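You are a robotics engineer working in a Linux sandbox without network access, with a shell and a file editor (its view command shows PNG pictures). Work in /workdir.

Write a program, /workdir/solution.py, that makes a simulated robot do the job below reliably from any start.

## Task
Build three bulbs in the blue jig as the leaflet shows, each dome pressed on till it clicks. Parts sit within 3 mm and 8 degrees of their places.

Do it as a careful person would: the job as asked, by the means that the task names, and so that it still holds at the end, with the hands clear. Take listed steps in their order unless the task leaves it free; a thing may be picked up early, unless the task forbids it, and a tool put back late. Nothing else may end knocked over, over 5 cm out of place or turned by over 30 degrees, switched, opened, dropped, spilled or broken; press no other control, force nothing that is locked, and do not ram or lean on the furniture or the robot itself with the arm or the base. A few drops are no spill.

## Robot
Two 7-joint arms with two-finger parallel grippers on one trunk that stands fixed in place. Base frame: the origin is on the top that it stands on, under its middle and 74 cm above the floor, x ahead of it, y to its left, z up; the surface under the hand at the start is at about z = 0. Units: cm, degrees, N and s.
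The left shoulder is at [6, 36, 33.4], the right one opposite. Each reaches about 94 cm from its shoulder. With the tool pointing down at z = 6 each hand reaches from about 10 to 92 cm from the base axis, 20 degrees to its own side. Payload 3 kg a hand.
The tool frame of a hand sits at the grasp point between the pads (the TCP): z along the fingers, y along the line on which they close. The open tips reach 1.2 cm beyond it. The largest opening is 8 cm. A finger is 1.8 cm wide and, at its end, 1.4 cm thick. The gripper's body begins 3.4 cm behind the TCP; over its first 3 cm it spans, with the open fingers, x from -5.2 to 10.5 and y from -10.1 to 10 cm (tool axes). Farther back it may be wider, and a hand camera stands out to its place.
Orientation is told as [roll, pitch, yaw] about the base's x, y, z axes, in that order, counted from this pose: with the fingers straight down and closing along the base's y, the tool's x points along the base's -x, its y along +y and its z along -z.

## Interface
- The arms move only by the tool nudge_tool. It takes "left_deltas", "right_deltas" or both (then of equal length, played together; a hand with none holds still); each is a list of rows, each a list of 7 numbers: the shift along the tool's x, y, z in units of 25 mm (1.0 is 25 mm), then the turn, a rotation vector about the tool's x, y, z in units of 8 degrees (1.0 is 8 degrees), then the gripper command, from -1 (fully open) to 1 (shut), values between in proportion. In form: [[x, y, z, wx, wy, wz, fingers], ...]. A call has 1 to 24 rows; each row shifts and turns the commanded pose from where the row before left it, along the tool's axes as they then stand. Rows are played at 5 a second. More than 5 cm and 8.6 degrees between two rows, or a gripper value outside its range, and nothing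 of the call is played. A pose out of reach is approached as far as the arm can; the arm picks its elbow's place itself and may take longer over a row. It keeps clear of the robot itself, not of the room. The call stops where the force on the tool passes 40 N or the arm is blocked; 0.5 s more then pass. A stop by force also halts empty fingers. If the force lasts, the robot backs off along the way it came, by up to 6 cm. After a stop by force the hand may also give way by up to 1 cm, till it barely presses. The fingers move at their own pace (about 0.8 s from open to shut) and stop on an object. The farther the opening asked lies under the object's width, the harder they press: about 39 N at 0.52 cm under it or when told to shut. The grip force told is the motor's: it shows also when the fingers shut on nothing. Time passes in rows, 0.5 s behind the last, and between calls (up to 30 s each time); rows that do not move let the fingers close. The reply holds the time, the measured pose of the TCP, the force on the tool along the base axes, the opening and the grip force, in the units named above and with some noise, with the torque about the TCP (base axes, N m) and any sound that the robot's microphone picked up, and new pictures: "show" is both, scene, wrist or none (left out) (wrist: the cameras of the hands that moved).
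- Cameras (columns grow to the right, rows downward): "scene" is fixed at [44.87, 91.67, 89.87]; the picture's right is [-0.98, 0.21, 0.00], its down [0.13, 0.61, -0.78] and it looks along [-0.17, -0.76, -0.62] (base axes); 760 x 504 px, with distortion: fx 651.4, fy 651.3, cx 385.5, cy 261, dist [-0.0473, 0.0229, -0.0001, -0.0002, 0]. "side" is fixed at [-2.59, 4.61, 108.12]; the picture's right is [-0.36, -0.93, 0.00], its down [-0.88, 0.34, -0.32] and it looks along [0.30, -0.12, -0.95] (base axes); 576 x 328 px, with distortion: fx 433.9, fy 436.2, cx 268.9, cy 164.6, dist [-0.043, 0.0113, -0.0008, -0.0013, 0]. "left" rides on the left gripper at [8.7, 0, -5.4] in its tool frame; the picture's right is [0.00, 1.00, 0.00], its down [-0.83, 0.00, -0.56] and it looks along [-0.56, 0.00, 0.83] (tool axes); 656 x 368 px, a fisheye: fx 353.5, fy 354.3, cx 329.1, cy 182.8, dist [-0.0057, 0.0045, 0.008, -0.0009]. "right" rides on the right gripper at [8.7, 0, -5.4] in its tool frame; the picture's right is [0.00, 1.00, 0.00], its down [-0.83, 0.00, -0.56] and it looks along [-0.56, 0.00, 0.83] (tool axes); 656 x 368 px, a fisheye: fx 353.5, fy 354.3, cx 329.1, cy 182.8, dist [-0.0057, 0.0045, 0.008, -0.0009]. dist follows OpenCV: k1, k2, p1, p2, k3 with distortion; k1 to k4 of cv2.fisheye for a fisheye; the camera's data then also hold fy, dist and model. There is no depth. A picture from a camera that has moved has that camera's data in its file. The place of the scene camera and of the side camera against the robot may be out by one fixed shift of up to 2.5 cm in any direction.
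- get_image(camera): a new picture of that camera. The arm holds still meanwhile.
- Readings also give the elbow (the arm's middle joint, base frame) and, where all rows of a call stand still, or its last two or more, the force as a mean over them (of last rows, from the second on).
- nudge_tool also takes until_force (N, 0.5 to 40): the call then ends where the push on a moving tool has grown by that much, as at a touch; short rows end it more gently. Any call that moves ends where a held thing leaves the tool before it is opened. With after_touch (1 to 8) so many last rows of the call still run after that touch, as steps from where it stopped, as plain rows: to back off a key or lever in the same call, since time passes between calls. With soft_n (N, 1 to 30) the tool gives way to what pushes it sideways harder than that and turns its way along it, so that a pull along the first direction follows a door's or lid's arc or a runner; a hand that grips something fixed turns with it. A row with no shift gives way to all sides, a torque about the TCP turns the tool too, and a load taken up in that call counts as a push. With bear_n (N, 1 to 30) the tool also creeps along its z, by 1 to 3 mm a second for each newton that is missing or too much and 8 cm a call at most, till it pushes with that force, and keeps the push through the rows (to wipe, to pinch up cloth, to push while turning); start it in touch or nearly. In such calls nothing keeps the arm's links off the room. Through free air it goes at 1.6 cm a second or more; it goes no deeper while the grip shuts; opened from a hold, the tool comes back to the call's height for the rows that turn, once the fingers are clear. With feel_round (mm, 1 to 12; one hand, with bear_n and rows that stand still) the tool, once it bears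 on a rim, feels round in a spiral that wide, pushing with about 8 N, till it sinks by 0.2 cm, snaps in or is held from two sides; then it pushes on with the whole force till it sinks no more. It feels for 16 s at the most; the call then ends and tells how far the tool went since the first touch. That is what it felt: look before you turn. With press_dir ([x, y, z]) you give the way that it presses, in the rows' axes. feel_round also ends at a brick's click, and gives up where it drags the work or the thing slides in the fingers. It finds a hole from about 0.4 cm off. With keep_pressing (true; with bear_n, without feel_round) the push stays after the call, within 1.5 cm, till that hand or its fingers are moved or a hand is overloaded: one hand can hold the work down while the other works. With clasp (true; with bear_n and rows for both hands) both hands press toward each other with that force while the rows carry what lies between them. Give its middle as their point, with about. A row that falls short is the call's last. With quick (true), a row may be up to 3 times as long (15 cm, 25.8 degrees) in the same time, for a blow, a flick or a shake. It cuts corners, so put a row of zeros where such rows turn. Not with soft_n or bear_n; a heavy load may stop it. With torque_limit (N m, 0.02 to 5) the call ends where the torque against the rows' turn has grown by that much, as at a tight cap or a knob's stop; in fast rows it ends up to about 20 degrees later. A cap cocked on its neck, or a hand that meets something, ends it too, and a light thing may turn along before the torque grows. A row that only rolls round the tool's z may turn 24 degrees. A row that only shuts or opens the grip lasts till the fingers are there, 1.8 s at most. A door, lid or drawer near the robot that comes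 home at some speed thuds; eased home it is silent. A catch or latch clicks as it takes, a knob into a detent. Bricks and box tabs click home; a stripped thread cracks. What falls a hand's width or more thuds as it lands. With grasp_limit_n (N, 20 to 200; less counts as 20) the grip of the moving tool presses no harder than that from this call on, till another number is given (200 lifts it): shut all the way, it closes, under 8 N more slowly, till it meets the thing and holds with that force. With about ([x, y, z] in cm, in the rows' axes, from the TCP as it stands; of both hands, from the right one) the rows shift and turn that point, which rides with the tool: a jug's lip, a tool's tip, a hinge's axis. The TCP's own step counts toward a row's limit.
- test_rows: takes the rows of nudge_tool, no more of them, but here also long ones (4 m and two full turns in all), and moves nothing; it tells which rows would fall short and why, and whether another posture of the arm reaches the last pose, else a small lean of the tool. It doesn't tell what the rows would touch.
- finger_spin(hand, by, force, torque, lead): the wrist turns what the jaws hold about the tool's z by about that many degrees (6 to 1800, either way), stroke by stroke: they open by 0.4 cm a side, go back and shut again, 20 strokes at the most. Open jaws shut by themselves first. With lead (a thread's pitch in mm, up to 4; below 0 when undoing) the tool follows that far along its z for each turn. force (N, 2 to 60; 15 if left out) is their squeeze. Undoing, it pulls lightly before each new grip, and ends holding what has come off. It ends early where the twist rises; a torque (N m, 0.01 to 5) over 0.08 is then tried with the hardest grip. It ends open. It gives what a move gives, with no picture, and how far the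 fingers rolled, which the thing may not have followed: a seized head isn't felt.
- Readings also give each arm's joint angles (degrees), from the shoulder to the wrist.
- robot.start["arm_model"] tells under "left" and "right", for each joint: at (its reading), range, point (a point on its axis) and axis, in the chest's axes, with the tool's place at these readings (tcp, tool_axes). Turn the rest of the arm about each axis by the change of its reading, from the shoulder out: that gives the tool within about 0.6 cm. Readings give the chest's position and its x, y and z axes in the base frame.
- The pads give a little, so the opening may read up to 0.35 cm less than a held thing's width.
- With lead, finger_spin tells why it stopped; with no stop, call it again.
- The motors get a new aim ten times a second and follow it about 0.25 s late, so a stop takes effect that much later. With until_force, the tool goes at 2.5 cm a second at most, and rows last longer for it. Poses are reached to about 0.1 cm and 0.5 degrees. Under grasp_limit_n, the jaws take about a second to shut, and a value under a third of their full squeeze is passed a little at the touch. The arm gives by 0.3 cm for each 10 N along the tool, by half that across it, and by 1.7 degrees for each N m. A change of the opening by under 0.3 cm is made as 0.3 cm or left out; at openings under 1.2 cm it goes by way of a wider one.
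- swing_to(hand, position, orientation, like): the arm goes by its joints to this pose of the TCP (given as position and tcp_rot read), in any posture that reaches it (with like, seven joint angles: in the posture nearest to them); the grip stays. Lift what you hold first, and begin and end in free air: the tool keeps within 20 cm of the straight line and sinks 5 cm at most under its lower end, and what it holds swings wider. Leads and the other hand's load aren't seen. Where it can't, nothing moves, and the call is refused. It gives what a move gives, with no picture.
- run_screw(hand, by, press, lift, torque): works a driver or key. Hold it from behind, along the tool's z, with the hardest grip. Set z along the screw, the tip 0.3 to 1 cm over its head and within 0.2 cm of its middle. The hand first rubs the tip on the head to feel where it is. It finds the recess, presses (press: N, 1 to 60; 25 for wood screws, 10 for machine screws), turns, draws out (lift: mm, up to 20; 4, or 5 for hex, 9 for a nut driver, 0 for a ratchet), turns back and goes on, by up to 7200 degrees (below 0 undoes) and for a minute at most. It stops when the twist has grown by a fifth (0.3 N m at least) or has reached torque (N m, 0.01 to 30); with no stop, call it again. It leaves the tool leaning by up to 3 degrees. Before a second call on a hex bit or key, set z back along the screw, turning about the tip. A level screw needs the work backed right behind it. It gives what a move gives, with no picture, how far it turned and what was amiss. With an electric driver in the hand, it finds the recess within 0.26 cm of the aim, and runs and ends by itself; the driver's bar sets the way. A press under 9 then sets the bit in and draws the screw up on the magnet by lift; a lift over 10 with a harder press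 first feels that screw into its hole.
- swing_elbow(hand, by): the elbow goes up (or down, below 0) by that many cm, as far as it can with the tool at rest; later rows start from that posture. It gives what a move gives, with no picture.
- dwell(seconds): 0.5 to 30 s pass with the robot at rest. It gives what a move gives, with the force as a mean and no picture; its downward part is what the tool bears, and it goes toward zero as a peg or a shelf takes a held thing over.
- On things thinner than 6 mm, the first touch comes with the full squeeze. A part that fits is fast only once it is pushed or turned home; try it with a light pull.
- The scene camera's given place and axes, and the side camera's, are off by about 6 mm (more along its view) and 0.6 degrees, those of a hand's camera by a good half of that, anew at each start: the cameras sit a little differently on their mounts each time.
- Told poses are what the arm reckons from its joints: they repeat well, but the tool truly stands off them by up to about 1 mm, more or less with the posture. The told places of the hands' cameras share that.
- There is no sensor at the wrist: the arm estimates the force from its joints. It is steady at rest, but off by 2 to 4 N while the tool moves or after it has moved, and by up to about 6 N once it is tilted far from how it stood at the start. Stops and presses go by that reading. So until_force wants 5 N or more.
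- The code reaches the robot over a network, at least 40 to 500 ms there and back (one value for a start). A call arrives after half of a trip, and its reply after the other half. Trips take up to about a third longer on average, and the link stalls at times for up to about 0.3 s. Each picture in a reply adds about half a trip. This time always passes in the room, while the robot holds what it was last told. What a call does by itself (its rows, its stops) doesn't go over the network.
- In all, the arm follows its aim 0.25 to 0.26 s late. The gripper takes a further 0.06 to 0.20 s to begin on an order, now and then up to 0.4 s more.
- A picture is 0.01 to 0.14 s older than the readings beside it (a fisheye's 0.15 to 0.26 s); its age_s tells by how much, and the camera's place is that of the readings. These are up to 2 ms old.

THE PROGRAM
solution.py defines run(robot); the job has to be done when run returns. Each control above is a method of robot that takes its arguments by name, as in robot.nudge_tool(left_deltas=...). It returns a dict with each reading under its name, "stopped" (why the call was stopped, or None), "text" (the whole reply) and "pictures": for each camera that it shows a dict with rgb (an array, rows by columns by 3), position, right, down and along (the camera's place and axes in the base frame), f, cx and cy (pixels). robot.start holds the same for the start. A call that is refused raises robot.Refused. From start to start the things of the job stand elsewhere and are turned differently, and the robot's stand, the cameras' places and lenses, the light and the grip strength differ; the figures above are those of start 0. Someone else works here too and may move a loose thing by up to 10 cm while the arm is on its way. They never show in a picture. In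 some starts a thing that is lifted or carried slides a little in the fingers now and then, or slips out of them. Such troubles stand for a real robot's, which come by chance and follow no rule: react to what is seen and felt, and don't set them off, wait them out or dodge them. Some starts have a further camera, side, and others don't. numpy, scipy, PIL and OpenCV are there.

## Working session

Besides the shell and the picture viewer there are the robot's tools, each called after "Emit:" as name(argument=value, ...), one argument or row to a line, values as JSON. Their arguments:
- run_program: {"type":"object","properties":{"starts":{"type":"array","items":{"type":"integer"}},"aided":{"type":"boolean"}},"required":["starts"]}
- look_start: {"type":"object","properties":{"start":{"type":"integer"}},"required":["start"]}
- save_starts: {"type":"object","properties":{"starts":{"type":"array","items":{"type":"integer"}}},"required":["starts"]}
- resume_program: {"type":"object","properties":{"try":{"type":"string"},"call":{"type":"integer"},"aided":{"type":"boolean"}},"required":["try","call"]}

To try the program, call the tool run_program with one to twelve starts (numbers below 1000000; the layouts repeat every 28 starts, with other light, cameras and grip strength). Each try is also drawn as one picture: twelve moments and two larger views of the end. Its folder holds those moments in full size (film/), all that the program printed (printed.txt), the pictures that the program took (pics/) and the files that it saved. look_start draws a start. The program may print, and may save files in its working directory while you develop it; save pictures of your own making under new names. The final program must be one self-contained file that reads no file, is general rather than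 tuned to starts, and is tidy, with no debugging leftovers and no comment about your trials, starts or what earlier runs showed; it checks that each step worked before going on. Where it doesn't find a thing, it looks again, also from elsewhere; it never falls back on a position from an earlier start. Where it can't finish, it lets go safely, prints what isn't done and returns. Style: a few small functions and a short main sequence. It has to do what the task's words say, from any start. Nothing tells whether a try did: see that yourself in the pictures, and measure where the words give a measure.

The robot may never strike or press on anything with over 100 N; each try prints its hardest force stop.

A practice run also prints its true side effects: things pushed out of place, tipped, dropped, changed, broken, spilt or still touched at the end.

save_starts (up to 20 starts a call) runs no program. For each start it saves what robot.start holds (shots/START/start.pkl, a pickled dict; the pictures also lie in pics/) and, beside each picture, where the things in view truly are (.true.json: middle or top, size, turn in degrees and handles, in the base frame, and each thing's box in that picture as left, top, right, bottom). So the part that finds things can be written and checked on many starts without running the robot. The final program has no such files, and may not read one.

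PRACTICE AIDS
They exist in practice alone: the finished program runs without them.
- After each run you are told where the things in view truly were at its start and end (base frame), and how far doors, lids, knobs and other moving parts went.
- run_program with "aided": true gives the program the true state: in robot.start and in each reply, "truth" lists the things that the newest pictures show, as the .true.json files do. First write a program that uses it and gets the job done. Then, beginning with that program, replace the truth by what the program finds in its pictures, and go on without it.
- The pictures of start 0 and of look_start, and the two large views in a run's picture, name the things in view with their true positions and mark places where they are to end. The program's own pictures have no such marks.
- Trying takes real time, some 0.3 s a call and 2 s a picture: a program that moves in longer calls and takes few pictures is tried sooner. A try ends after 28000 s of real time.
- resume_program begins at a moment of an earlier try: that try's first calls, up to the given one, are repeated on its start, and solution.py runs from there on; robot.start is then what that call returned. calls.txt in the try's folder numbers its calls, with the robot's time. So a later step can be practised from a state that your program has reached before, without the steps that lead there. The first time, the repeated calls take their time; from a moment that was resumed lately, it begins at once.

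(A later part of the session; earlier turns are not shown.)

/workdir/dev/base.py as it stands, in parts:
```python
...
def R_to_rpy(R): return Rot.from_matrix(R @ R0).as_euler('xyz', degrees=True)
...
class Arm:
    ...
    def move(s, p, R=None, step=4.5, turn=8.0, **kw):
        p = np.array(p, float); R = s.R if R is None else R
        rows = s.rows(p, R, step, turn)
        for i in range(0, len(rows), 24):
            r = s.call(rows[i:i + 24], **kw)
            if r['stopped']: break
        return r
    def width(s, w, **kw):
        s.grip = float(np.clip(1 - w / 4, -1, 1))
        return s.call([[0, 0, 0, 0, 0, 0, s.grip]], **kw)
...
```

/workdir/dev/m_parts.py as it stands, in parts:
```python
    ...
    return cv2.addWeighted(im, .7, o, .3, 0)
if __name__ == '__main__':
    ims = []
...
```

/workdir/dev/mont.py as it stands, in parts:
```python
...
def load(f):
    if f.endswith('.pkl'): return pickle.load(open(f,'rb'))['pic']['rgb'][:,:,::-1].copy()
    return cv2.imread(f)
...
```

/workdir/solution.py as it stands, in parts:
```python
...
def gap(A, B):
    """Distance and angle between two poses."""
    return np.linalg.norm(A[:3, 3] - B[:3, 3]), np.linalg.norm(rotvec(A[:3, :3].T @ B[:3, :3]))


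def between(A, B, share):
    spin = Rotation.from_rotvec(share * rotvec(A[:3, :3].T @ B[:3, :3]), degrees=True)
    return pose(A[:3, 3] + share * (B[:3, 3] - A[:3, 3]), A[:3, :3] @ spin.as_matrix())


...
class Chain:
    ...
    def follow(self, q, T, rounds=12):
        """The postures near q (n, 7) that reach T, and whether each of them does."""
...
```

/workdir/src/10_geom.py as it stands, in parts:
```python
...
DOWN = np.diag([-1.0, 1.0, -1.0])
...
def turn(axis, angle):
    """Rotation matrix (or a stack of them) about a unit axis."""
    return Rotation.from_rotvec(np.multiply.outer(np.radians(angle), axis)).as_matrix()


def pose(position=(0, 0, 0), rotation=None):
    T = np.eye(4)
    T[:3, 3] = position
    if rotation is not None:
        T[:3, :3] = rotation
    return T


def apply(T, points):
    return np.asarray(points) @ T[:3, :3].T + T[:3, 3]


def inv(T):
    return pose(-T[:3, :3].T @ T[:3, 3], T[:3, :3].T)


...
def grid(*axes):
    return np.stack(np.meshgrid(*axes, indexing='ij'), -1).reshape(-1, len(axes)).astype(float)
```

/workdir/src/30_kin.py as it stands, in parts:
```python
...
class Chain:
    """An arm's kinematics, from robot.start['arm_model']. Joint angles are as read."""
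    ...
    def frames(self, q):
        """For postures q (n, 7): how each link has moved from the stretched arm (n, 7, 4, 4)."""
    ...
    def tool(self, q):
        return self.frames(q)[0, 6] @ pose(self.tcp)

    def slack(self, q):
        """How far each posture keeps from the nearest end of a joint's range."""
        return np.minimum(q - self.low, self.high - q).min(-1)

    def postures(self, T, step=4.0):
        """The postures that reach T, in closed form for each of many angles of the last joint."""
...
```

View /workdir/dev/m1.png

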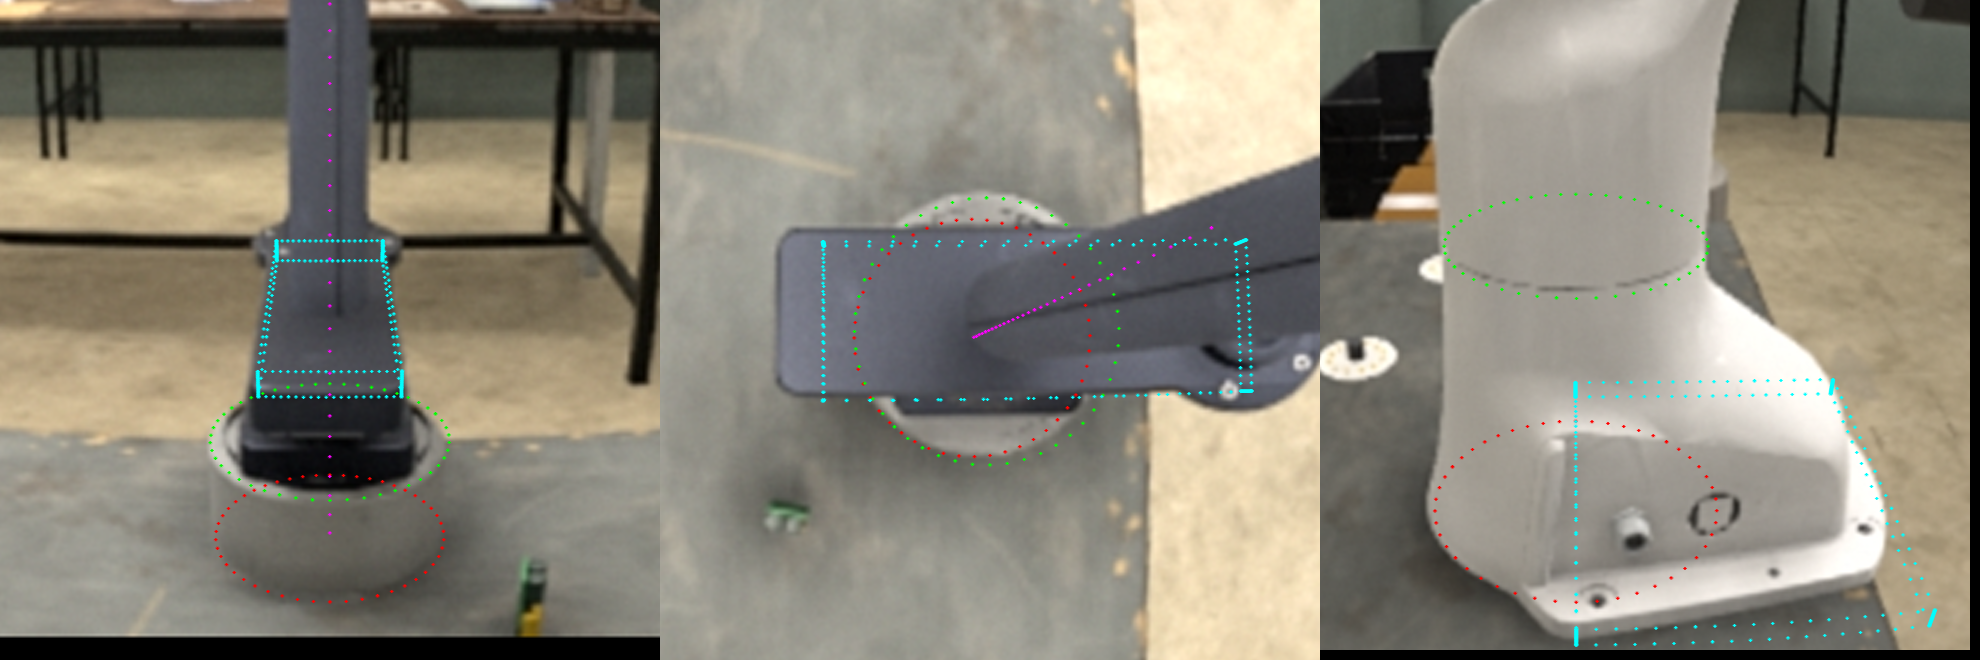

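```bash
cd /workdir
cat > src/35_solids.py <<'E'
# ---------------------------------------------------------------- solids and clearance

def box(T, x, y, z):
    """A box in the frame T, from its spans along the axes."""
    spans = np.array([x, y, z], float)
    return inv(T @ pose(spans.mean(1))), (spans[:, 1] - spans[:, 0]) / 2


def drum(T, radius, z):
    """A cylinder round the z axis of the frame T."""
    return inv(T @ pose([0, 0, np.mean(z)])), np.array([radius, (z[1] - z[0]) / 2])


def clearance(balls, solids, cap=8.0):
    """How far each set of balls (..., n, 4: centre and radius) keeps from the solids, up to cap."""
    least = np.full(balls.shape[:-1], cap)
    centres = balls[..., :3].reshape(-1, 3)
    low, high = centres.min(0), centres.max(0)
    for to_solid, half in solids:
        middle = inv(to_solid)[:3, 3]
        if np.linalg.norm(middle - np.clip(middle, low, high)) > np.linalg.norm(half) + cap + 7:
            continue
        p = np.abs(apply(to_solid, balls[..., :3]))
        if len(half) == 2:
            p = np.stack([np.hypot(p[..., 0], p[..., 1]), p[..., 2]], -1)
        p -= half
        depth = np.linalg.norm(np.maximum(p, 0), axis=-1) + np.minimum(p.max(-1), 0)
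        least = np.minimum(least, depth - balls[..., 3])
    return least.min(-1)


def balls_of(points, radius):
    return np.hstack([points, np.full((len(points), 1), radius)])


def carried(T, balls):
    """Balls moved by a pose or by each of a stack of poses."""
    centres = np.einsum('...ij,nj->...ni', T[..., :3, :3], balls[:, :3]) + T[..., None, :3, 3]
    return np.concatenate([centres, np.broadcast_to(balls[:, 3:], centres.shape[:-1] + (1,))], -1)


PALM = np.vstack([
    balls_of(grid([-1.3, 1.3], np.linspace(-9.5, 9.5, 11), [-4.1]), 0.75),
    balls_of(grid([0], np.linspace(-8.2, 8.2, 7), [-5.8, -8.6]), 2.25),
    balls_of(grid([-4.3], [-0.8, 0.8], [-5.1, -7.0]), 1.05),
    balls_of(grid([9.3], [-0.6, 0.6], [-5.4]), 0.85),
    [[8.9, 0, -6.3, 1.8], [6, 0, -8, 1.5], [0, 0, -10.5, 3.3], [0, 0, -14, 4.6]],
    balls_of(grid([0], [-6.5, 6.5], [-13]), 2.6)])


def finger_balls(opening):
    pad = balls_of(grid([-0.55, 0.55], opening / 2 + np.array([0.35, 1.05]), [0.85, -0.2]), 0.4)
    root = balls_of(grid([0], [opening / 2 + 1.4], [-1.4, -2.6]), 1.2)
    return np.vstack([pad, root, pad * [1, -1, 1, 1], root * [1, -1, 1, 1]])


# Balls round the links of the stretched arm: link, place from the shoulder, radius.
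LINK_BALLS = np.array([
    [0, 0, 0, -15, 6], [0, 0, 0, -8, 6.3], [0, 0, 0, 0, 6.3], [0, 0, 7, 0, 6], [0, 0, -7, 0, 6],
    [1, 0, 0, 8, 6.5], [1, 0, 0, 15, 6], [2, 0, 0, 21, 6], [2, 3, 0, 27, 6],
    [2, 8.25, 5.5, 31.6, 5.8], [2, 8.25, -5.5, 31.6, 5.8], [3, 4, 0, 37, 6], [3, 0, 0, 42, 5.7],
    [4, 0, 0, 48, 5.5], [4, 0, 0, 55, 6], [4, 0, 5, 62, 4], [4, 0, -5, 62, 4],
    [4, 0, 6, 70, 5.3], [4, 0, -6, 70, 5.3], [4, 0, 0, 70, 5.3],
    [5, -8.8, 0, 68, 4.8], [5, -8.8, 0, 73, 4.8]], float)

TABLE = box(pose(), (-30, 120), (-150, 150), (-20, 0))
ROOM = [box(pose(), (74, 120), (-150, 150), (0, 150)),                          # the wall
        drum(pose(), 5.3, (0, 6)), box(pose(), (-12, 7.6), (-3.4, 3.4), (5, 11)),   # the mast
        box(pose(), (-14, 0.5), (-2.5, 2.5), (10, 110))]


def footing(shoulder):
    """The solids of an arm's base."""
    T = pose(shoulder * [1, 1, 0])
    return [drum(T, 7.1, (0, 6)), drum(T, 6.2, (0, 14)), box(T, (-15.5, 0.5), (-9.6, 9.6), (0, 2)),
            box(T, (-13, 0), (-7.5, 7.5), (0, 11))]
E
python3 - <<'E'
import re
s=open('/workdir/src/30_kin.py').read()
s=s.replace('''    def slack(self, q):''','''    def balls(self, q):
        """The balls round the links (n, m, 4)."""
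        F = self.frames(q)[:, LINK_BALLS[:, 0].astype(int)]
        centres = np.einsum('nmij,mj->nmi', F[..., :3, :3], LINK_BALLS[:, 1:4] + self.shoulder) + F[..., :3, 3]
        return np.concatenate([centres, np.broadcast_to(LINK_BALLS[:, 4:], centres.shape[:2] + (1,))], -1)

    def slack(self, q):''')
s=s.replace('''        return self.frames(q)[0, 6] @ pose(self.tcp)''','''        return self.frames(q)[:, 6] @ pose(self.tcp)''')
open('/workdir/src/30_kin.py','w').write(s)
E
cat > dev/t_near.py <<'E'
exec(open('/workdir/dev/lib.py').read())
d=pickle.load(open('/workdir/shots/0/start.pkl','rb'))
C=Chain(d['arm_model']['right'],np.array(d['chest position']))
def lean(yaw,t): return turn(Z,yaw)@DOWN@turn(Y,t)
print(lean(0,30)[:,2], lean(0,0)[:,0])
def own(C,q,T,w=3):
    B=C.balls(q); hand=carried(T,np.vstack([PALM,finger_balls(w)]))
    far=np.concatenate([B[:,LINK_BALLS[:,0]>=4],np.broadcast_to(hand,(len(q),)+hand.shape)],1)
    near=B[:,LINK_BALLS[:,0]<=1]
    dd=(np.linalg.norm(far[:,:,None,:3]-near[:,None,:,:3],axis=-1)-far[:,:,None,3]-near[:,None,:,3]).min((1,2))
    return np.minimum(dd,clearance(far,footing(C.shoulder)))
for r in (12,14,16,18,20,22,24,27,30):
  for z in (1.8,8,14):
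    out=[]
    for t in (0,15,30,45,-15,-30):
        best=None
        for yaw in range(0,360,30) if t==0 else (0,30,60,180,150,120):
            T=pose([6+r,-36,z],lean(yaw,t)); q=C.postures(T)
            if not len(q): continue
            c=own(C,q,T); sc=np.minimum(C.slack(q),3*c); i=np.argmax(sc)
            if best is None or sc[i]>best[0]: best=(sc[i],yaw,C.slack(q)[i],c[i],q[i,4])
        out.append(f"t{t}:"+("-" if best is None else f"y{best[1]} s{best[2]:.0f} c{best[3]:.1f} q5={best[4]:.0f}"))
    print(r,z,' | '.join(out))
E
python3 dev/t_near.py
```

```text
[-0.5   0.   -0.87] [-1.  0.  0.]
12 1.8 t0:y150 s1 c0.2 q5=-152 | t15:y60 s0 c-1.1 q5=164 | t30:y30 s1 c0.3 q5=163 | t45:y30 s9 c2.3 q5=81 | t-15:y180 s5 c1.7 q5=-121 | t-30:y150 s8 c2.6 q5=-155
12 8 t0:- | t15:y30 s6 c-0.6 q5=152 | t30:y30 s0 c0.6 q5=162 | t45:y0 s7 c2.4 q5=70 | t-15:y180 s6 c2.0 q5=-143 | t-30:y150 s0 c3.0 q5=162
12 14 t0:- | t15:y60 s0 c-0.9 q5=156 | t30:- | t45:y0 s6 c2.1 q5=-56 | t-15:y120 s0 c-0.9 q5=-158 | t-30:-
14 1.8 t0:y150 s5 c2.0 q5=158 | t15:y30 s4 c0.7 q5=160 | t30:y30 s6 c2.3 q5=158 | t45:y0 s14 c4.2 q5=75 | t-15:y180 s11 c3.4 q5=-129 | t-30:y150 s6 c4.6 q5=-156
14 8 t0:y210 s0 c-3.0 q5=164 | t15:y30 s5 c1.1 q5=133 | t30:y60 s3 c1.4 q5=158 | t45:y0 s11 c4.2 q5=68 | t-15:y150 s10 c3.8 q5=154 | t-30:y120 s3 c1.4 q5=-160
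14 14 t0:y180 s2 c0.9 q5=162 | t15:y60 s1 c0.6 q5=163 | t30:y0 s0 c-1.3 q5=-65 | t45:y0 s9 c3.0 q5=-55 | t-15:y120 s1 c0.5 q5=-161 | t-30:y180 s0 c-1.3 q5=-65
16 1.8 t0:y180 s8 c3.7 q5=155 | t15:y30 s9 c2.6 q5=155 | t30:y0 s7 c2.3 q5=-82 | t45:y0 s17 c6.2 q5=73 | t-15:y180 s16 c5.3 q5=-140 | t-30:y180 s7 c2.3 q5=-82
16 8 t0:y30 s1 c-0.2 q5=163 | t15:y30 s8 c3.0 q5=154 | t30:y60 s2 c3.0 q5=162 | t45:y0 s14 c5.7 q5=-64 | t-15:y150 s8 c5.9 q5=-156 | t-30:y120 s2 c3.0 q5=161
16 14 t0:y180 s5 c1.5 q5=158 | t15:y60 s0 c2.2 q5=164 | t30:y0 s2 c0.6 q5=65 | t45:y0 s12 c3.9 q5=-52 | t-15:y120 s1 c0.9 q5=163 | t-30:y180 s3 c0.5 q5=-64
18 1.8 t0:y150 s11 c5.9 q5=152 | t15:y30 s13 c4.5 q5=151 | t30:y0 s10 c3.8 q5=-79 | t45:y0 s20 c8.0 q5=-68 | t-15:y150 s16 c7.2 q5=146 | t-30:y180 s10 c3.8 q5=-79
18 8 t0:y60 s8 c2.7 q5=-156 | t15:y60 s10 c3.8 q5=-152 | t30:y0 s7 c1.9 q5=75 | t45:y0 s16 c7.5 q5=-63 | t-15:y120 s10 c3.8 q5=-153 | t-30:y180 s7 c1.7 q5=-72
18 14 t0:y180 s6 c2.4 q5=157 | t15:y120 s5 c1.9 q5=159 | t30:y0 s7 c2.2 q5=-63 | t45:y0 s15 c5.1 q5=-52 | t-15:y60 s5 c1.9 q5=-157 | t-30:y180 s7 c2.2 q5=-63
20 1.8 t0:y180 s14 c7.6 q5=149 | t15:y60 s16 c4.7 q5=148 | t30:y0 s13 c5.7 q5=85 | t45:y0 s23 c8.0 q5=-67 | t-15:y120 s15 c4.7 q5=-119 | t-30:y180 s13 c5.5 q5=-78
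20 8 t0:y30 s12 c5.1 q5=152 | t15:y60 s9 c5.6 q5=153 | t30:y0 s10 c3.7 q5=73 | t45:y0 s20 c8.0 q5=60 | t-15:y120 s9 c5.6 q5=-154 | t-30:y180 s10 c3.5 q5=-70
20 14 t0:y30 s6 c3.6 q5=158 | t15:y120 s8 c3.8 q5=154 | t30:y0 s10 c4.0 q5=-63 | t45:y0 s19 c6.5 q5=-52 | t-15:y60 s8 c3.8 q5=-155 | t-30:y180 s10 c4.0 q5=-63
22 1.8 t0:y330 s17 c6.4 q5=147 | t15:y60 s16 c6.6 q5=-147 | t30:y0 s16 c7.1 q5=-77 | t45:y0 s26 c8.0 q5=64 | t-15:y120 s16 c6.6 q5=-148 | t-30:y180 s16 c7.1 q5=-77
22 8 t0:y30 s15 c7.0 q5=148 | t15:y120 s10 c2.9 q5=-154 | t30:y0 s14 c5.5 q5=72 | t45:y0 s23 c8.0 q5=-58 | t-15:y60 s10 c3.4 q5=-145 | t-30:y180 s13 c5.3 q5=-69
22 14 t0:y330 s5 c4.7 q5=-159 | t15:y120 s9 c5.8 q5=155 | t30:y0 s13 c5.7 q5=61 | t45:y0 s22 c8.0 q5=50 | t-15:y60 s10 c5.8 q5=-153 | t-30:y180 s13 c5.8 q5=-62
24 1.8 t0:y180 s20 c8.0 q5=144 | t15:y120 s16 c7.0 q5=-148 | t30:y0 s20 c8.0 q5=-76 | t45:y0 s25 c8.0 q5=63 | t-15:y60 s16 c7.0 q5=-146 | t-30:y180 s20 c8.0 q5=-76
24 8 t0:y120 s15 c8.0 q5=148 | t15:y120 s14 c5.0 q5=-148 | t30:y0 s17 c7.3 q5=71 | t45:y0 s26 c8.0 q5=55 | t-15:y60 s15 c6.0 q5=-149 | t-30:y180 s17 c7.2 q5=-68
24 14 t0:y0 s4 c6.3 q5=158 | t15:y150 s10 c8.0 q5=153 | t30:y0 s17 c7.5 q5=60 | t45:y0 s25 c8.0 q5=47 | t-15:y30 s10 c8.0 q5=-151 | t-30:y180 s16 c7.4 q5=-58
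27 1.8 t0:y30 s23 c8.0 q5=130 | t15:y120 s21 c8.0 q5=-141 | t30:y0 s24 c8.0 q5=71 | t45:y0 s31 c8.0 q5=57 | t-15:y60 s21 c8.0 q5=-142 | t-30:y180 s24 c8.0 q5=-67
27 8 t0:y0 s12 c8.0 q5=150 | t15:y120 s19 c8.0 q5=-145 | t30:y0 s22 c8.0 q5=-67 | t45:y0 s26 c8.0 q5=55 | t-15:y60 s19 c8.0 q5=-143 | t-30:y180 s22 c8.0 q5=-67
27 14 t0:y180 s3 c8.0 q5=161 | t15:y150 s15 c8.0 q5=147 | t30:y0 s21 c8.0 q5=-59 | t45:y0 s28 c8.0 q5=47 | t-15:y30 s15 c8.0 q5=-149 | t-30:y180 s21 c8.0 q5=-59
30 1.8 t0:y30 s19 c8.0 q5=145 | t15:y120 s24 c8.0 q5=-131 | t30:y0 s26 c8.0 q5=71 | t45:y0 s28 c8.0 q5=58 | t-15:y60 s24 c8.0 q5=-132 | t-30:y60 s24 c8.0 q5=-136
30 8 t0:y180 s10 c8.0 q5=153 | t15:y150 s19 c8.0 q5=143 | t30:y0 s27 c8.0 q5=64 | t45:y0 s31 c8.0 q5=51 | t-15:y30 s20 c8.0 q5=-144 | t-30:y180 s24 c8.0 q5=-45
30 14 t0:y0 s6 c2.0 q5=68 | t15:y0 s17 c7.3 q5=-70 | t30:y0 s26 c8.0 q5=57 | t45:y0 s27 c8.0 q5=48 | t-15:y180 s17 c7.3 q5=-70 | t-30:y180 s24 c8.0 q5=-46
```

```bash
cd /workdir; cat > dev/e8.py <<'E'
import time
def lean(yaw,t): return turn(Z,yaw)@DOWN@turn(Y,t)
def own(C,q,T,w=3):
    B=C.balls(q); hand=carried(T,np.vstack([PALM,finger_balls(w)]))
    far=np.concatenate([B[:,LINK_BALLS[:,0]>=4],np.broadcast_to(hand,(len(q),)+hand.shape)],1)
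    near=B[:,LINK_BALLS[:,0]<=1]
    dd=(np.linalg.norm(far[:,:,None,:3]-near[:,None,:,:3],axis=-1)-far[:,:,None,3]-near[:,None,:,3]).min((1,2))
    return np.minimum(dd,clearance(far,footing(C.shoulder)))
def run(robot):
    np.set_printoptions(precision=2, suppress=True, linewidth=200)
    st = {'r': robot.start}
    L, A = Arm(robot, 'left', st), Arm(robot, 'right', st)
    C = Chain(robot.start['arm_model']['right'], np.array(robot.start['chest position']))
    J = lambda: np.array(st['r']['right_joint angles'])
    def sw(T,q):
        t0=st['r']['clock']
        try:
            st['r']=robot.swing_to(hand='right', position=[float(x) for x in T[:3, 3]], orientation=[float(x) for x in R_to_rpy(T[:3, :3])], like=[float(x) for x in q])
            print('   swung', np.round(q), '->', np.round(J()), A.p-T[:3,3], st['r']['stopped'], round(st['r']['clock']-t0,1)); return True
        except robot.Refused as e:
            print('   refused', np.round(q), e); return False
    def best(T,flip):
        q=C.postures(T,2); q=q[(np.abs(q[:,4])>110)==flip]
        if not len(q): return None
        c=own(C,q,T); sc=np.minimum(np.minimum(C.slack(q),3*c),12)-0.02*np.abs(q[:,2])-0.01*np.abs(q[:,4]); i=np.argmax(sc)
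        print('   slack %.1f clear %.1f'%(C.slack(q)[i],c[i])); return q[i]
    H=pose([44,-46,25],lean(-15,0)); qh=best(H,False)
    A.width(2)
    for r,az,z,yaw,t,flip,dz in [(24,-10,12.5,90,0,True,4.5),(24,-10,12.5,-90,0,True,4.5),(27,-10,12.5,90,0,True,4.5),(31,-10,12.5,90,0,False,4.5),(24,-10,12.5,90,15,True,4.5),(24,-10,12.5,90,20,False,4.5),
                          (24,-10,14,0,20,False,6),(24,-10,14,0,30,False,6),(17.7,-5,7.7,0,45,False,8),(20,-5,8,0,35,False,7),(19,-5,8,0,0,True,6),(16,-5,8,180,0,True,6),(16,-5,8,180,-15,True,6)]:
        T=pose([6+r*np.cos(np.radians(az)),-36+r*np.sin(np.radians(az)),z],lean(az+yaw,t))
        print('case',r,z,yaw,t,flip)
        q=best(T,flip)
        if q is None: continue
        if gap(pose(A.p,A.R),H)[0]>1: sw(H,qh)
        if not sw(T,q): continue
        d=T[:3,2]*dz if r<22 else -Z*dz
        for goal in (T[:3,3]+d,T[:3,3]):
            t0=st['r']['clock']
            rr=A.move(goal,T[:3,:3],step=1.5,show='none'); print('   nudge',A.p-goal,'%.1f'%gap(pose(A.p,A.R),T)[1],np.round(J()),rr['stopped'],rr['right_ft_force'],round(st['r']['clock']-t0,1))
    sw(H,qh)
    print('into leaflet'); 
    for p in ([54,-13,8],[29.2,-13,6.5],[29.2,-13,5.5],[29.2,-13,5],[29.2,-13,4.5],[29.2,-13,4]):
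        T=pose(p,lean(0,0)); print(p); 
        if sw(T,best(T,False)): sw(H,qh)
E
mk(){ cat src/*.py dev/base.py $1 > solution.py; }; mk dev/e8.py; python3 -c "import ast;ast.parse(open('solution.py').read())"
```

```text
(no output)
```

Emit:
run_program(
  starts=[0],
)

```text
start 0: the program ran to its end; ended at 148 s after 56 calls; force stops 0; side effects: none; picture: runs/008_start0/film.png
truly, at the start (base frame, cm): bulb body middle [48.7, 8.7, 3.4], turned -147.0 degrees; bulb driver middle [7.5, 7.7, 1.5], turned -10.0 degrees; diode plate middle [20.5, -26.7, 0.7], turned -174.0 degrees; bulb body middle [22.2, 26.7, 4.0], turned 54.0 degrees; bulb driver middle [29.5, 19.6, 2.1], turned 80.0 degrees; diode plate middle [19.6, -49.1, 0.7], turned -68.0 degrees; bulb body middle [19.4, -9.3, 3.4], turned -141.0 degrees; bulb driver middle [25.8, 13.8, 2.1], turned 21.0 degrees; diode plate middle [15.1, -62.6, 0.7], turned 139.0 degrees; opal dome middle [33.4, -32.1, 2.1], turned -107.0 degrees; opal dome middle [42.2, -12.7, 2.1], turned -163.0 degrees; opal dome middle [34.9, -53.4, 2.1], turned -72.0 degrees; leaflet middle [59.6, -18.6, 13.3], turned -92.0 degrees
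truly, at the end (base frame, cm): bulb body middle [48.7, 8.7, 3.4], turned -147.0 degrees; bulb driver middle [7.5, 7.7, 1.5], turned -10.0 degrees; diode plate middle [20.5, -26.7, 0.7], turned -174.0 degrees; bulb body middle [22.2, 26.7, 4.0], turned 54.0 degrees; bulb driver middle [29.5, 19.6, 2.1], turned 80.0 degrees; diode plate middle [19.6, -49.1, 0.7], turned -68.0 degrees; bulb body middle [19.4, -9.3, 3.4], turned -141.0 degrees; bulb driver middle [25.8, 13.8, 2.1], turned 21.0 degrees; diode plate middle [15.1, -62.6, 0.7], turned 139.0 degrees; opal dome middle [33.4, -32.1, 2.1], turned -107.0 degrees; opal dome middle [42.2, -12.7, 2.1], turned -163.0 degrees; opal dome middle [34.9, -53.4, 2.1], turned -72.0 degrees; leaflet middle [61.8, -17.9, 13.3], turned -92.0 degrees
] 1.6
case 19 8 0 0 True
   slack 6.8 clear 2.1
   swung [-13. -20.  -2. 153.  -1.  47.   1.] -> [-13. -20.  -2. 153.  -1.  47.   1.] [0.   0.   0.02] None 3.1
   refused [ -49.    7.   53.  163.  157.  -14. -149.] it found no way there; nothing moved
case 16 8 180 0 True
   slack 1.1 clear -0.2
   refused [-68.   4.  71. 168. 163. -11.  25.] it found no way there; nothing moved
case 16 8 180 -15 True
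   slack 6.9 clear 5.9
   swung [  32.   17.  -44.  158. -157.  -26.  -29.] -> [  33.   18.  -45.  158. -156.  -26.  -30.] [-0.02 -0.05 -0.02] None 4.6
   nudge [ 0.02  0.03 -0.03] 0.2 [  12.   26.  -28.  160. -142.  -15.  -49.] None [-0.5, 1.2, -0.1] 1.4
   nudge [-0.02  0.02  0.1 ] 0.4 [  34.   17.  -46.  159. -156.  -26.  -30.] None [-0.8, -0.3, -0.9] 1.6
   swung [-13. -20.  -2. 153.  -1.  47.   1.] -> [-13. -20.  -2. 153.  -1.  47.   1.] [-0.01 -0.01 -0.04] None 4.4
into leaflet
[54, -13, 8]
   slack 43.4 clear 8.0
   swung [ 27.  23.  -1. 131.   1.  27.  25.] -> [ 26.  23.  -1. 131.   1.  26.  25.] [0.04 0.06 0.03] None 2.0
   swung [-13. -20.  -2. 153.  -1.  47.   1.] -> [-12. -20.  -2. 153.  -1.  47.   1.] [-0.03  0.    0.05] None 2.1
[29.2, -13, 6.5]
   slack 11.9 clear 5.2
   swung [-39.  22.  67. 162. -66.  22.  91.] -> [-37.  20.  66. 162. -64.  20.  90.] [-0.05  0.04 -0.02] None 2.9
   swung [-13. -20.  -2. 153.  -1.  47.   1.] -> [-13. -20.  -2. 153.  -1.  47.   1.] [0.   0.04 0.01] None 2.8
[29.2, -13, 5.5]
   slack 12.3 clear 6.1
   swung [117.  19. -56. 162.  64.  17.  -1.] -> [112.  16. -52. 162.  61.  15.   2.] [0.02 0.03 0.  ] None 4.4
   swung [-13. -20.  -2. 153.  -1.  47.   1.] -> [-12. -20.  -3. 153.  -1.  47.   1.] [ 0.01  0.   -0.04] None 4.3
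[29.2, -13, 5]
   slack 12.0 clear 7.0
   swung [106.  16. -46. 162.  61.  13.   1.] -> [102.  15. -42. 162.  58.  12.   2.] [ 0.04 -0.02 -0.04] None 4.0
   swung [-13. -20.  -2. 153.  -1.  47.   1.] -> [-12. -20.  -3. 153.  -1.  47.   1.] [ 0.02 -0.02  0.01] None 4.1
[29.2, -13, 4.5]
   slack 12.0 clear 8.0
   swung [ -6.  15.  37. 162. -58.  11.  87.] -> [ -4.  15.  35. 162. -56.  10.  86.] [-0.02  0.04  0.02] None 2.7
   swung [-13. -20.  -2. 153.  -1.  47.   1.] -> [-11. -20.  -4. 153.  -2.  47.   1.] [-0.01 -0.05  0.05] None 2.8
[29.2, -13, 4]
   slack 12.1 clear 8.0
   swung [ 88.  15. -29. 162.  57.   9.   3.] -> [ 86.  14. -28. 162.  52.   8.   6.] [0.49 0.06 0.44] None 3.5
   swung [-13. -20.  -2. 153.  -1.  47.   1.] -> [-12. -20.  -2. 153.  -1.  47.   1.] [-0.01 -0.06 -0.01] None 3.5
```

```bash
cd /workdir; head -62 runs/008_start0/printed.txt | cut -c1-190
```

```text
   slack 20.7 clear 8.0
case 24 12.5 90 0 True
   slack 6.9 clear 4.8
   swung [-13. -20.  -2. 153.  -1.  47.   1.] -> [-12. -20.  -3. 153.  -1.  47.   1.] [ 0.02 -0.07  0.06] None 1.6
   swung [  67.   10.  -85.  155. -156.  -26.   61.] -> [  68.   11.  -86.  155. -154.  -26.   59.] [-0.02  0.04  0.  ] None 4.4
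   nudge [-0.01 -0.07  0.01] 0.1 [  38.   15.  -61.  158. -137.  -20.   37.] None [-0.4, -0.5, 1.4] 1.5
   nudge [ 0.04 -0.01  0.07] 0.2 [  68.   11.  -86.  155. -155.  -26.   59.] None [0.0, -1.4, -0.9] 1.2
case 24 12.5 -90 0 True
   slack 6.9 clear 4.8
   swung [-13. -20.  -2. 153.  -1.  47.   1.] -> [-12. -20.  -2. 153.  -1.  47.   2.] [-0.01  0.03 -0.01] None 4.4
   swung [-87.  10.  85. 155. 156. -26. -61.] -> [-88.  11.  86. 155. 154. -26. -58.] [-0.02  0.03 -0.02] None 4.4
   nudge [ 0.02 -0.01 -0.03] 0.3 [-59.  16.  61. 157. 137. -20. -38.] None [0.4, -0.1, 1.2] 1.2
   nudge [-0.02 -0.04  0.09] 0.5 [-89.  11.  88. 156. 153. -27. -57.] None [-0.3, -0.2, -1.2] 1.3
case 27 12.5 90 0 True
   slack 5.3 clear 8.0
   swung [-13. -20.  -2. 153.  -1.  47.   1.] -> [-13. -20.  -2. 153.  -1.  47.   1.] [ 0.04 -0.02 -0.01] None 4.4
   swung [  48.   12.  -65.  149. -157.  -28.   63.] -> [  49.   12.  -67.  150. -156.  -28.   61.] [-0.07 -0.01  0.  ] None 4.4
   nudge [ 0.01 -0.05 -0.04] 0.4 [  32.   18.  -52.  151. -141.  -22.   44.] None [-0.4, 0.3, 1.5] 1.4
   nudge [ 0.07 -0.02  0.  ] 0.3 [  50.   12.  -68.  150. -155.  -28.   60.] None [0.3, -1.0, 0.2] 1.4
case 31 12.5 90 0 False
   slack 9.0 clear 2.8
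   swung [-13. -20.  -2. 153.  -1.  47.   1.] -> [-12. -20.  -3. 153.  -1.  47.   1.] [ 0.05  0.03 -0.01] None 4.4
   swung [ -77.  -67.   87.  165.   81.   68. -141.] -> [ -77.  -62.   86.  165.   79.   64. -140.] [-0.03 -0.03 -0.02] None 4.1
   nudge [0.01 0.02 0.04] 0.3 [ -83.  -60.   98.  164.   88.   59. -144.] None [0.7, -0.4, 1.9] 1.1
   nudge [ 0.01  0.05 -0.03] 0.4 [ -77.  -61.   87.  165.   78.   63. -140.] None [-0.1, -0.5, -0.7] 1.2
case 24 12.5 90 15 True
   slack 5.4 clear 5.2
   swung [-13. -20.  -2. 153.  -1.  47.   1.] -> [-13. -20.  -2. 153.  -1.  47.   1.] [ 0.    0.   -0.02] None 4.1
   swung [  81.   25.  -86.  154. -157.  -28.   75.] -> [  82.   28.  -88.  154. -152.  -29.   69.] [-0.01  0.03  0.03] None 4.3
   nudge [-0.03 -0.01 -0.08] 0.2 [  66.   29.  -72.  155. -145.  -21.   63.] None [0.9, -0.9, 2.3] 1.4
   nudge [-0.02 -0.    0.  ] 0.1 [  82.   28.  -88.  155. -151.  -29.   67.] None [-0.1, -0.7, -0.8] 1.4
case 24 12.5 90 20 False
case 24 14 0 20 False
   slack 10.3 clear 3.9
   swung [-13. -20.  -2. 153.  -1.  47.   1.] -> [-13. -20.  -2. 153.  -1.  47.   1.] [ 0.    0.03 -0.04] None 4.3
   swung [-78. -86.  86. 164.  69.  99. -53.] -> [-78. -80.  85. 164.  66.  94. -51.] [-0.02  0.02 -0.05] None 3.2
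   nudge [-0.06 -0.    0.01] 0.2 [-80. -78.  98. 164.  78.  88. -52.] None [0.3, -0.7, 0.0] 1.4
   nudge [ 0.02 -0.01  0.02] 0.3 [-78. -80.  84. 164.  66.  94. -51.] None [-0.4, 0.4, -1.3] 1.4
case 24 14 0 30 False
   slack 12.1 clear 7.7
   swung [-13. -20.  -2. 153.  -1.  47.   1.] -> [-13. -20.  -2. 153.  -1.  47.   1.] [ 0.    0.   -0.03] None 3.2
   swung [ 56. -36. -75. 162. -35.  69.  29.] -> [ 55. -33. -73. 162. -32.  67.  26.] [ 0.01  0.02 -0.02] None 2.8
   nudge [ 0.01 -0.12  0.07] 0.2 [ 76. -22. -96. 162. -31.  52.  23.] None [-0.9, 0.0, 0.1] 1.4
   nudge [-0.06  0.13 -0.01] 0.4 [ 54. -32. -71. 163. -31.  66.  26.] None [0.0, 0.0, -0.8] 1.6
case 17.7 7.7 0 45 False
   slack 12.2 clear 6.4
   swung [-13. -20.  -2. 153.  -1.  47.   1.] -> [-13. -20.  -2. 153.  -1.  47.   1.] [ 0.    0.05 -0.03] None 2.7
   swung [-97.  38.  77. 162. -40.  70.  33.] -> [-96.  36.  76. 162. -39.  70.  32.] [ 0.06 -0.02 -0.01] None 3.2
   nudge [ 2.25 -0.13  2.35] 0.2 [-90.  36.  65. 166. -45.  62.  34.] None [-0.8, -0.5, -0.3] 1.4
   nudge [ 0.05 -0.09  0.  ] 0.4 [-96.  34.  76. 162. -37.  68.  30.] None [-2.5, 0.7, -2.6] 1.4
case 20 8 0 35 False
   slack 12.2 clear 5.1
   swung [-13. -20.  -2. 153.  -1.  47.   1.] -> [-13. -20.  -2. 153.  -1.  47.   1.] [0.06 0.01 0.06] None 3.1
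   swung [-108.   63.   81.  162.  -61.   83.   47.] -> [-108.   59.   81.  162.  -59.   80.   46.] [-0.    0.02 -0.01] None 3.5
   nudge [-0.06 -0.01 -0.05] 0.3 [-68.  20.  48. 170. -35.  39.  24.] None [-0.2, 0.6, 0.7] 2.7
   nudge [ 0.06 -0.04  0.08] 0.1 [-79.  -8.  78. 167.  11.  50.  -8.] None [-2.3, 0.0, -1.3] 1.6
case 19 8 0 0 True
   slack 6.8 clear 2.1
   swung [-13. -20.  -2. 153.  -1.  47.   1.] -> [-13. -20.  -2. 153.  -1.  47.   1.] [0.   0.   0.02] None 3.1
   refused [ -49.    7.   53.  163.  157.  -14. -149.] it found no way there; nothing moved
case 16 8 180 0 True
   slack 1.1 clear -0.2
```

```bash
cd /workdir
cat > dev/t_pairs.py <<'E'
exec(open('/workdir/dev/lib.py').read())
d=pickle.load(open('/workdir/shots/0/start.pkl','rb'))
C=Chain(d['arm_model']['right'],np.array(d['chest position']))
def report(q,w=2):
    T=C.tool(q)[0]; B=C.balls(q)[0]; hand=carried(T,np.vstack([PALM,finger_balls(w)]))
    H=np.vstack([PALM,finger_balls(w)])
    out=[]
    for name,far,ref in (('hand',hand,H),('l6',B[LINK_BALLS[:,0]==5],LINK_BALLS[LINK_BALLS[:,0]==5]),('l5',B[LINK_BALLS[:,0]==4],LINK_BALLS[LINK_BALLS[:,0]==4])):
        near=B[LINK_BALLS[:,0]<=1]
        dd=(np.linalg.norm(far[:,None,:3]-near[None,:,:3],axis=-1)-far[:,None,3]-near[None,:,3])
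        i,j=np.unravel_index(dd.argmin(),dd.shape)
        c=clearance(far[:,None],footing(C.shoulder),12)
        out.append(f"{name}: arm {dd.min():.1f} {ref[i,-4:-1].round()}-{j} base {c.min():.1f} {ref[c.argmin(),-4:-1].round()}")
    print(np.round(T[:3,3]-[6,-36,0],1),' | '.join(out))
if __name__=='__main__':
  for q in ([-90,36,65,166,-45,62,34],[-49,7,53,163,157,-14,-149],[-77,-62,86,165,79,64,-140],[12,26,-28,160,-142,-15,-49],[-68,20,48,170,-35,39,24],[-152,11,119,165,154,-23,35],[-78,-80,85,164,66,94,-51]): report(np.array(q,float))
E
python3 dev/t_pairs.py
```

```text
[14.  -0.7  4.4] hand: arm 4.8 [ 9.  0. -6.]-0 base 4.3 [ 9. -1. -5.] | l6: arm 14.9 [-9.  0. 73.]-3 base 12.0 [-9.  0. 68.] | l5: arm 4.2 [ 0.  5. 62.]-3 base 12.0 [ 0.  0. 48.]
[19.1 -1.6  8. ] hand: arm 3.2 [ 9.  0. -6.]-0 base 2.3 [ 9.  0. -6.] | l6: arm 4.6 [-9.  0. 68.]-3 base 12.0 [-9.  0. 68.] | l5: arm 8.1 [ 0. -5. 62.]-3 base 12.0 [ 0.  0. 48.]
[30.8 -5.4 12.7] hand: arm 11.4 [  0.   6. -13.]-3 base 12.0 [ -1. -10.  -4.] | l6: arm 14.1 [-9.  0. 68.]-3 base 12.0 [-9.  0. 68.] | l5: arm 2.8 [ 0. -5. 62.]-3 base 12.0 [ 0.  0. 48.]
[14.3 -1.2  2.2] hand: arm 7.6 [-4. -1. -7.]-0 base 3.9 [-4. -1. -5.] | l6: arm 8.2 [-9.  0. 73.]-0 base 9.0 [-9.  0. 73.] | l5: arm 10.5 [ 0.  0. 48.]-6 base 12.0 [ 0.  0. 48.]
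[15.4 -1.3  2.2] hand: arm 5.6 [ 9.  0. -6.]-0 base 4.0 [ 9.  0. -6.] | l6: arm 15.1 [-9.  0. 73.]-0 base 12.0 [-9.  0. 68.] | l5: arm 3.9 [ 0.  5. 62.]-3 base 11.8 [ 0.  6. 70.]
[ 13.4 -12.8  11.9] hand: arm 3.7 [  0.   0. -14.]-3 base 7.6 [-4. -1. -5.] | l6: arm 1.5 [-9.  0. 68.]-3 base 12.0 [-9.  0. 68.] | l5: arm 7.9 [ 0.  0. 55.]-3 base 12.0 [ 0.  0. 48.]
[23.5 -4.4 13.9] hand: arm 7.9 [ 9.  0. -6.]-3 base 12.0 [ -1. -10.  -4.] | l6: arm 13.2 [-9.  0. 73.]-3 base 12.0 [-9.  0. 68.] | l5: arm 3.9 [ 0. -5. 62.]-3 base 12.0 [ 0.  0. 48.]
```

```bash
cd /workdir; cat > dev/e9.py <<'E'
def lean(yaw,t): return turn(Z,yaw)@DOWN@turn(Y,t)
def own(C,q):
    B=C.balls(q); far=B[:,LINK_BALLS[:,0]>=4]; near=B[:,LINK_BALLS[:,0]<=1]
    return (np.linalg.norm(far[:,:,None,:3]-near[:,None,:,:3],axis=-1)-far[:,:,None,3]-near[:,None,:,3]).min((1,2))
def run(robot):
    np.set_printoptions(precision=2, suppress=True, linewidth=200)
    st = {'r': robot.start}
    AR = {h:Arm(robot,h,st) for h in ('left','right')}
    CH = {h:Chain(robot.start['arm_model'][h], np.array(robot.start['chest position'])) for h in AR}
    J = lambda h: np.array(st['r'][h+'_joint angles'])
    def sw(h,T,q):
        try:
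            st['r']=robot.swing_to(hand=h, position=[float(x) for x in T[:3, 3]], orientation=[float(x) for x in R_to_rpy(T[:3, :3])], like=[float(x) for x in q]); return True
        except robot.Refused as e:
            print('   refused', np.round(q), e); return False
    def probe(h,p,yaw,t,flip,back=9):
        C,A=CH[h],AR[h]
        T=pose(p,lean(yaw,t)); H=T@pose([0,0,-back]); H[2,3]=max(H[2,3],7)
        q=C.postures(between(T,H,0.15),3); q=q[(np.abs(q[:,4])>110)==flip]
        if not len(q): print('noik',p,yaw,t); return
        q2,ok=C.follow(q,H,30)
        sc=np.minimum(np.minimum(C.slack(q),C.slack(q2)),2*np.minimum(own(C,q),own(C,q2)))-100*~ok-0.01*np.abs(q2-J(h)).sum(1); i=np.argmax(sc)
        if not sw(h,H,q2[i]): return
        rr=A.move(p,T[:3,:3],step=2,show='none'); print('P',h,json.dumps([list(map(float,p)),yaw,t,rr[h+'_position'],rr[h+'_joint angles'],rr['right_joint angles'],rr['stopped']]))
        A.move(H[:3,3],T[:3,:3],step=4,show='none')
    for a in AR.values(): a.width(2.4)
    for yaw,t,flip,z in [(0,45,False,1.9),(0,55,False,2.4),(0,65,False,3.6),(30,50,False,2.2),(-30,55,False,3.6),(180,-30,True,1.8),(180,-40,False,3.4),(150,-30,True,1.8),(180,-45,False,6),(0,50,False,6)]:
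        probe('right',[6+9.5,-36.5,z],yaw,t,flip)
    for az,yaw,t,z in [(-65,0,50,2.1),(-65,20,50,2.1),(-90,15,50,2.1)]:
        probe('right',[6+10*np.cos(np.radians(az)),-36+10*np.sin(np.radians(az)),z],az+yaw,t,False)
    T=pose([25,-70,35],lean(-60,20)); q=CH['right'].postures(T); sw('right',T,q[np.argmin(np.abs(q[:,2])+np.abs(q[:,4]))])
    T=pose([20,-15,25],lean(-90,0)); q=CH['left'].postures(T); sw('left',T,q[np.argmin(np.abs(q[:,2])+np.abs(q[:,4]))])
    for p,yaw,t in [([1.5,-25.5,2.1],60,50),([1.5,-25.5,2.1],80,50),([1.5,-25.5,1.8],240,-30),([1.5,-25.5,1.8],265,-30),([12,-29,3.6],230,-35),([12,-29,3.6],230,-15)]:
        probe('left',p,yaw,t,False)
E
cat > mk.sh <<'E'
#!/bin/bash
cd /workdir; cat src/*.py "$@" > solution.py; python3 -c "import ast;ast.parse(open('solution.py').read())"
E
chmod +x mk.sh; ./mk.sh dev/base.py dev/e9.py
```

```text
(no output)
```

Emit:
run_program(
  starts=[0],
)

```text
start 0: the program ran to its end; ended at 66 s after 44 calls; force stops 0; side effects: none; picture: runs/009_start0/film.png
truly, at the start (base frame, cm): bulb body middle [48.7, 8.7, 3.4], turned -147.0 degrees; bulb driver middle [7.5, 7.7, 1.5], turned -10.0 degrees; diode plate middle [20.5, -26.7, 0.7], turned -174.0 degrees; bulb body middle [22.2, 26.7, 4.0], turned 54.0 degrees; bulb driver middle [29.5, 19.6, 2.1], turned 80.0 degrees; diode plate middle [19.6, -49.1, 0.7], turned -68.0 degrees; bulb body middle [19.4, -9.3, 3.4], turned -141.0 degrees; bulb driver middle [25.8, 13.8, 2.1], turned 21.0 degrees; diode plate middle [15.1, -62.6, 0.7], turned 139.0 degrees; opal dome middle [33.4, -32.1, 2.1], turned -107.0 degrees; opal dome middle [42.2, -12.7, 2.1], turned -163.0 degrees; opal dome middle [34.9, -53.4, 2.1], turned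 -72.0 degrees; leaflet middle [59.6, -18.6, 13.3], turned -92.0 degrees
truly, at the end (base frame, cm): bulb body middle [48.7, 8.7, 3.4], turned -147.0 degrees; bulb driver middle [7.5, 7.7, 1.5], turned -10.0 degrees; diode plate middle [20.5, -26.7, 0.7], turned -174.0 degrees; bulb body middle [22.2, 26.7, 4.0], turned 54.0 degrees; bulb driver middle [29.5, 19.6, 2.1], turned 80.0 degrees; diode plate middle [19.6, -49.1, 0.7], turned -68.0 degrees; bulb body middle [19.4, -9.3, 3.4], turned -141.0 degrees; bulb driver middle [25.8, 13.8, 2.1], turned 21.0 degrees; diode plate middle [15.1, -62.6, 0.7], turned 139.0 degrees; opal dome middle [33.4, -32.1, 2.1], turned -107.0 degrees; opal dome middle [42.2, -12.7, 2.1], turned -163.0 degrees; opal dome middle [34.9, -53.4, 2.1], turned -72.0 degrees
9], 0, 45, [19.29, -36.51, 5.74], [92.2, -24.2, -109.2, 169.5, -34.9, 57.3, 25.0], [92.2, -24.2, -109.2, 169.5, -34.9, 57.3, 25.0], null]
P right [[15.5, -36.5, 2.4], 0, 55, [17.78, -36.53, 4.02], [80.5, -70.6, -116.6, 159.4, -62.8, 95.9, 50.3], [80.5, -70.6, -116.6, 159.4, -62.8, 95.9, 50.3], null]
P right [[15.5, -36.5, 3.6], 0, 65, [17.75, -36.53, 4.66], [87.4, -70.7, -119.5, 153.8, -54.7, 99.5, 50.2], [87.4, -70.7, -119.5, 153.8, -54.7, 99.5, 50.2], null]
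P right [[15.5, -36.5, 2.2], 30, 50, [18.83, -34.51, 5.47], [93.0, -80.8, -110.3, 161.5, -71.1, 111.0, 46.9], [93.0, -80.8, -110.3, 161.5, -71.1, 111.0, 46.9], null]
P right [[15.5, -36.5, 3.6], -30, 55, [17.93, -37.92, 5.59], [54.0, -78.1, -115.2, 160.8, -61.4, 97.4, 60.0], [54.0, -78.1, -115.2, 160.8, -61.4, 97.4, 60.0], null]
   refused [  41.   28.  -48.  154. -155.  -33.  -32.] it found no way there; nothing moved
   refused [  65.  -93.  -99.  165.  -67.  115. -123.] it found no way there; nothing moved
   refused [ 111.  -31. -125.  155.  155.  -33.   42.] it found no way there; nothing moved
P right [[15.5, -36.5, 6.0], 180, -45, [18.04, -36.5, 8.59], [70.4, -28.4, -88.9, 172.7, -36.0, 65.2, -153.7], [70.4, -28.4, -88.9, 172.7, -36.0, 65.2, -153.7], null]
P right [[15.5, -36.5, 6.0], 0, 50, [18.97, -36.43, 8.88], [70.1, -81.9, -104.8, 162.7, -61.9, 108.5, 55.0], [70.1, -81.9, -104.8, 162.7, -61.9, 108.5, 55.0], null]
P right [[10.226182617406995, -45.0630778703665, 2.1], -65, 50, [11.02, -46.61, 3.56], [9.3, -78.8, -116.0, 161.7, -70.8, 101.1, 54.2], [9.3, -78.8, -116.0, 161.7, -70.8, 101.1, 54.2], null]
P right [[10.226182617406995, -45.0630778703665, 2.1], -45, 50, [11.79, -46.64, 3.97], [22.7, -77.7, -114.0, 161.6, -71.7, 104.8, 48.6], [22.7, -77.7, -114.0, 161.6, -71.7, 104.8, 48.6], null]
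P right [[6.000000000000001, -46.0, 2.1], -75, 50, [6.56, -47.93, 3.75], [-4.6, -76.5, -114.7, 161.6, -71.0, 102.5, 49.3], [-4.6, -76.5, -114.7, 161.6, -71.0, 102.5, 49.3], null]
   refused [ 26.  58.  56. 142.  -0. -30. 114.] it found no way there; nothing moved
noik [1.5, -25.5, 2.1] 80 50
P left [[1.5, -25.5, 1.8], 240, -30, [3.15, -22.6, 7.53], [100.2, 29.4, -3.0, 122.4, 90.8, 12.2, -109.6], [-60.8, -15.6, 0.2, 130.3, -0.3, 85.3, -0.7], null]
   refused [ 91.  26.   5. 139.   7. -15.  -8.] it found no way there; nothing moved
   refused [  90.   28.  -11.  119.   77.   32. -116.] it found no way there; nothing moved
   refused [118.  36. -38. 112.  54.  40. -86.] it found no way there; nothing moved
```

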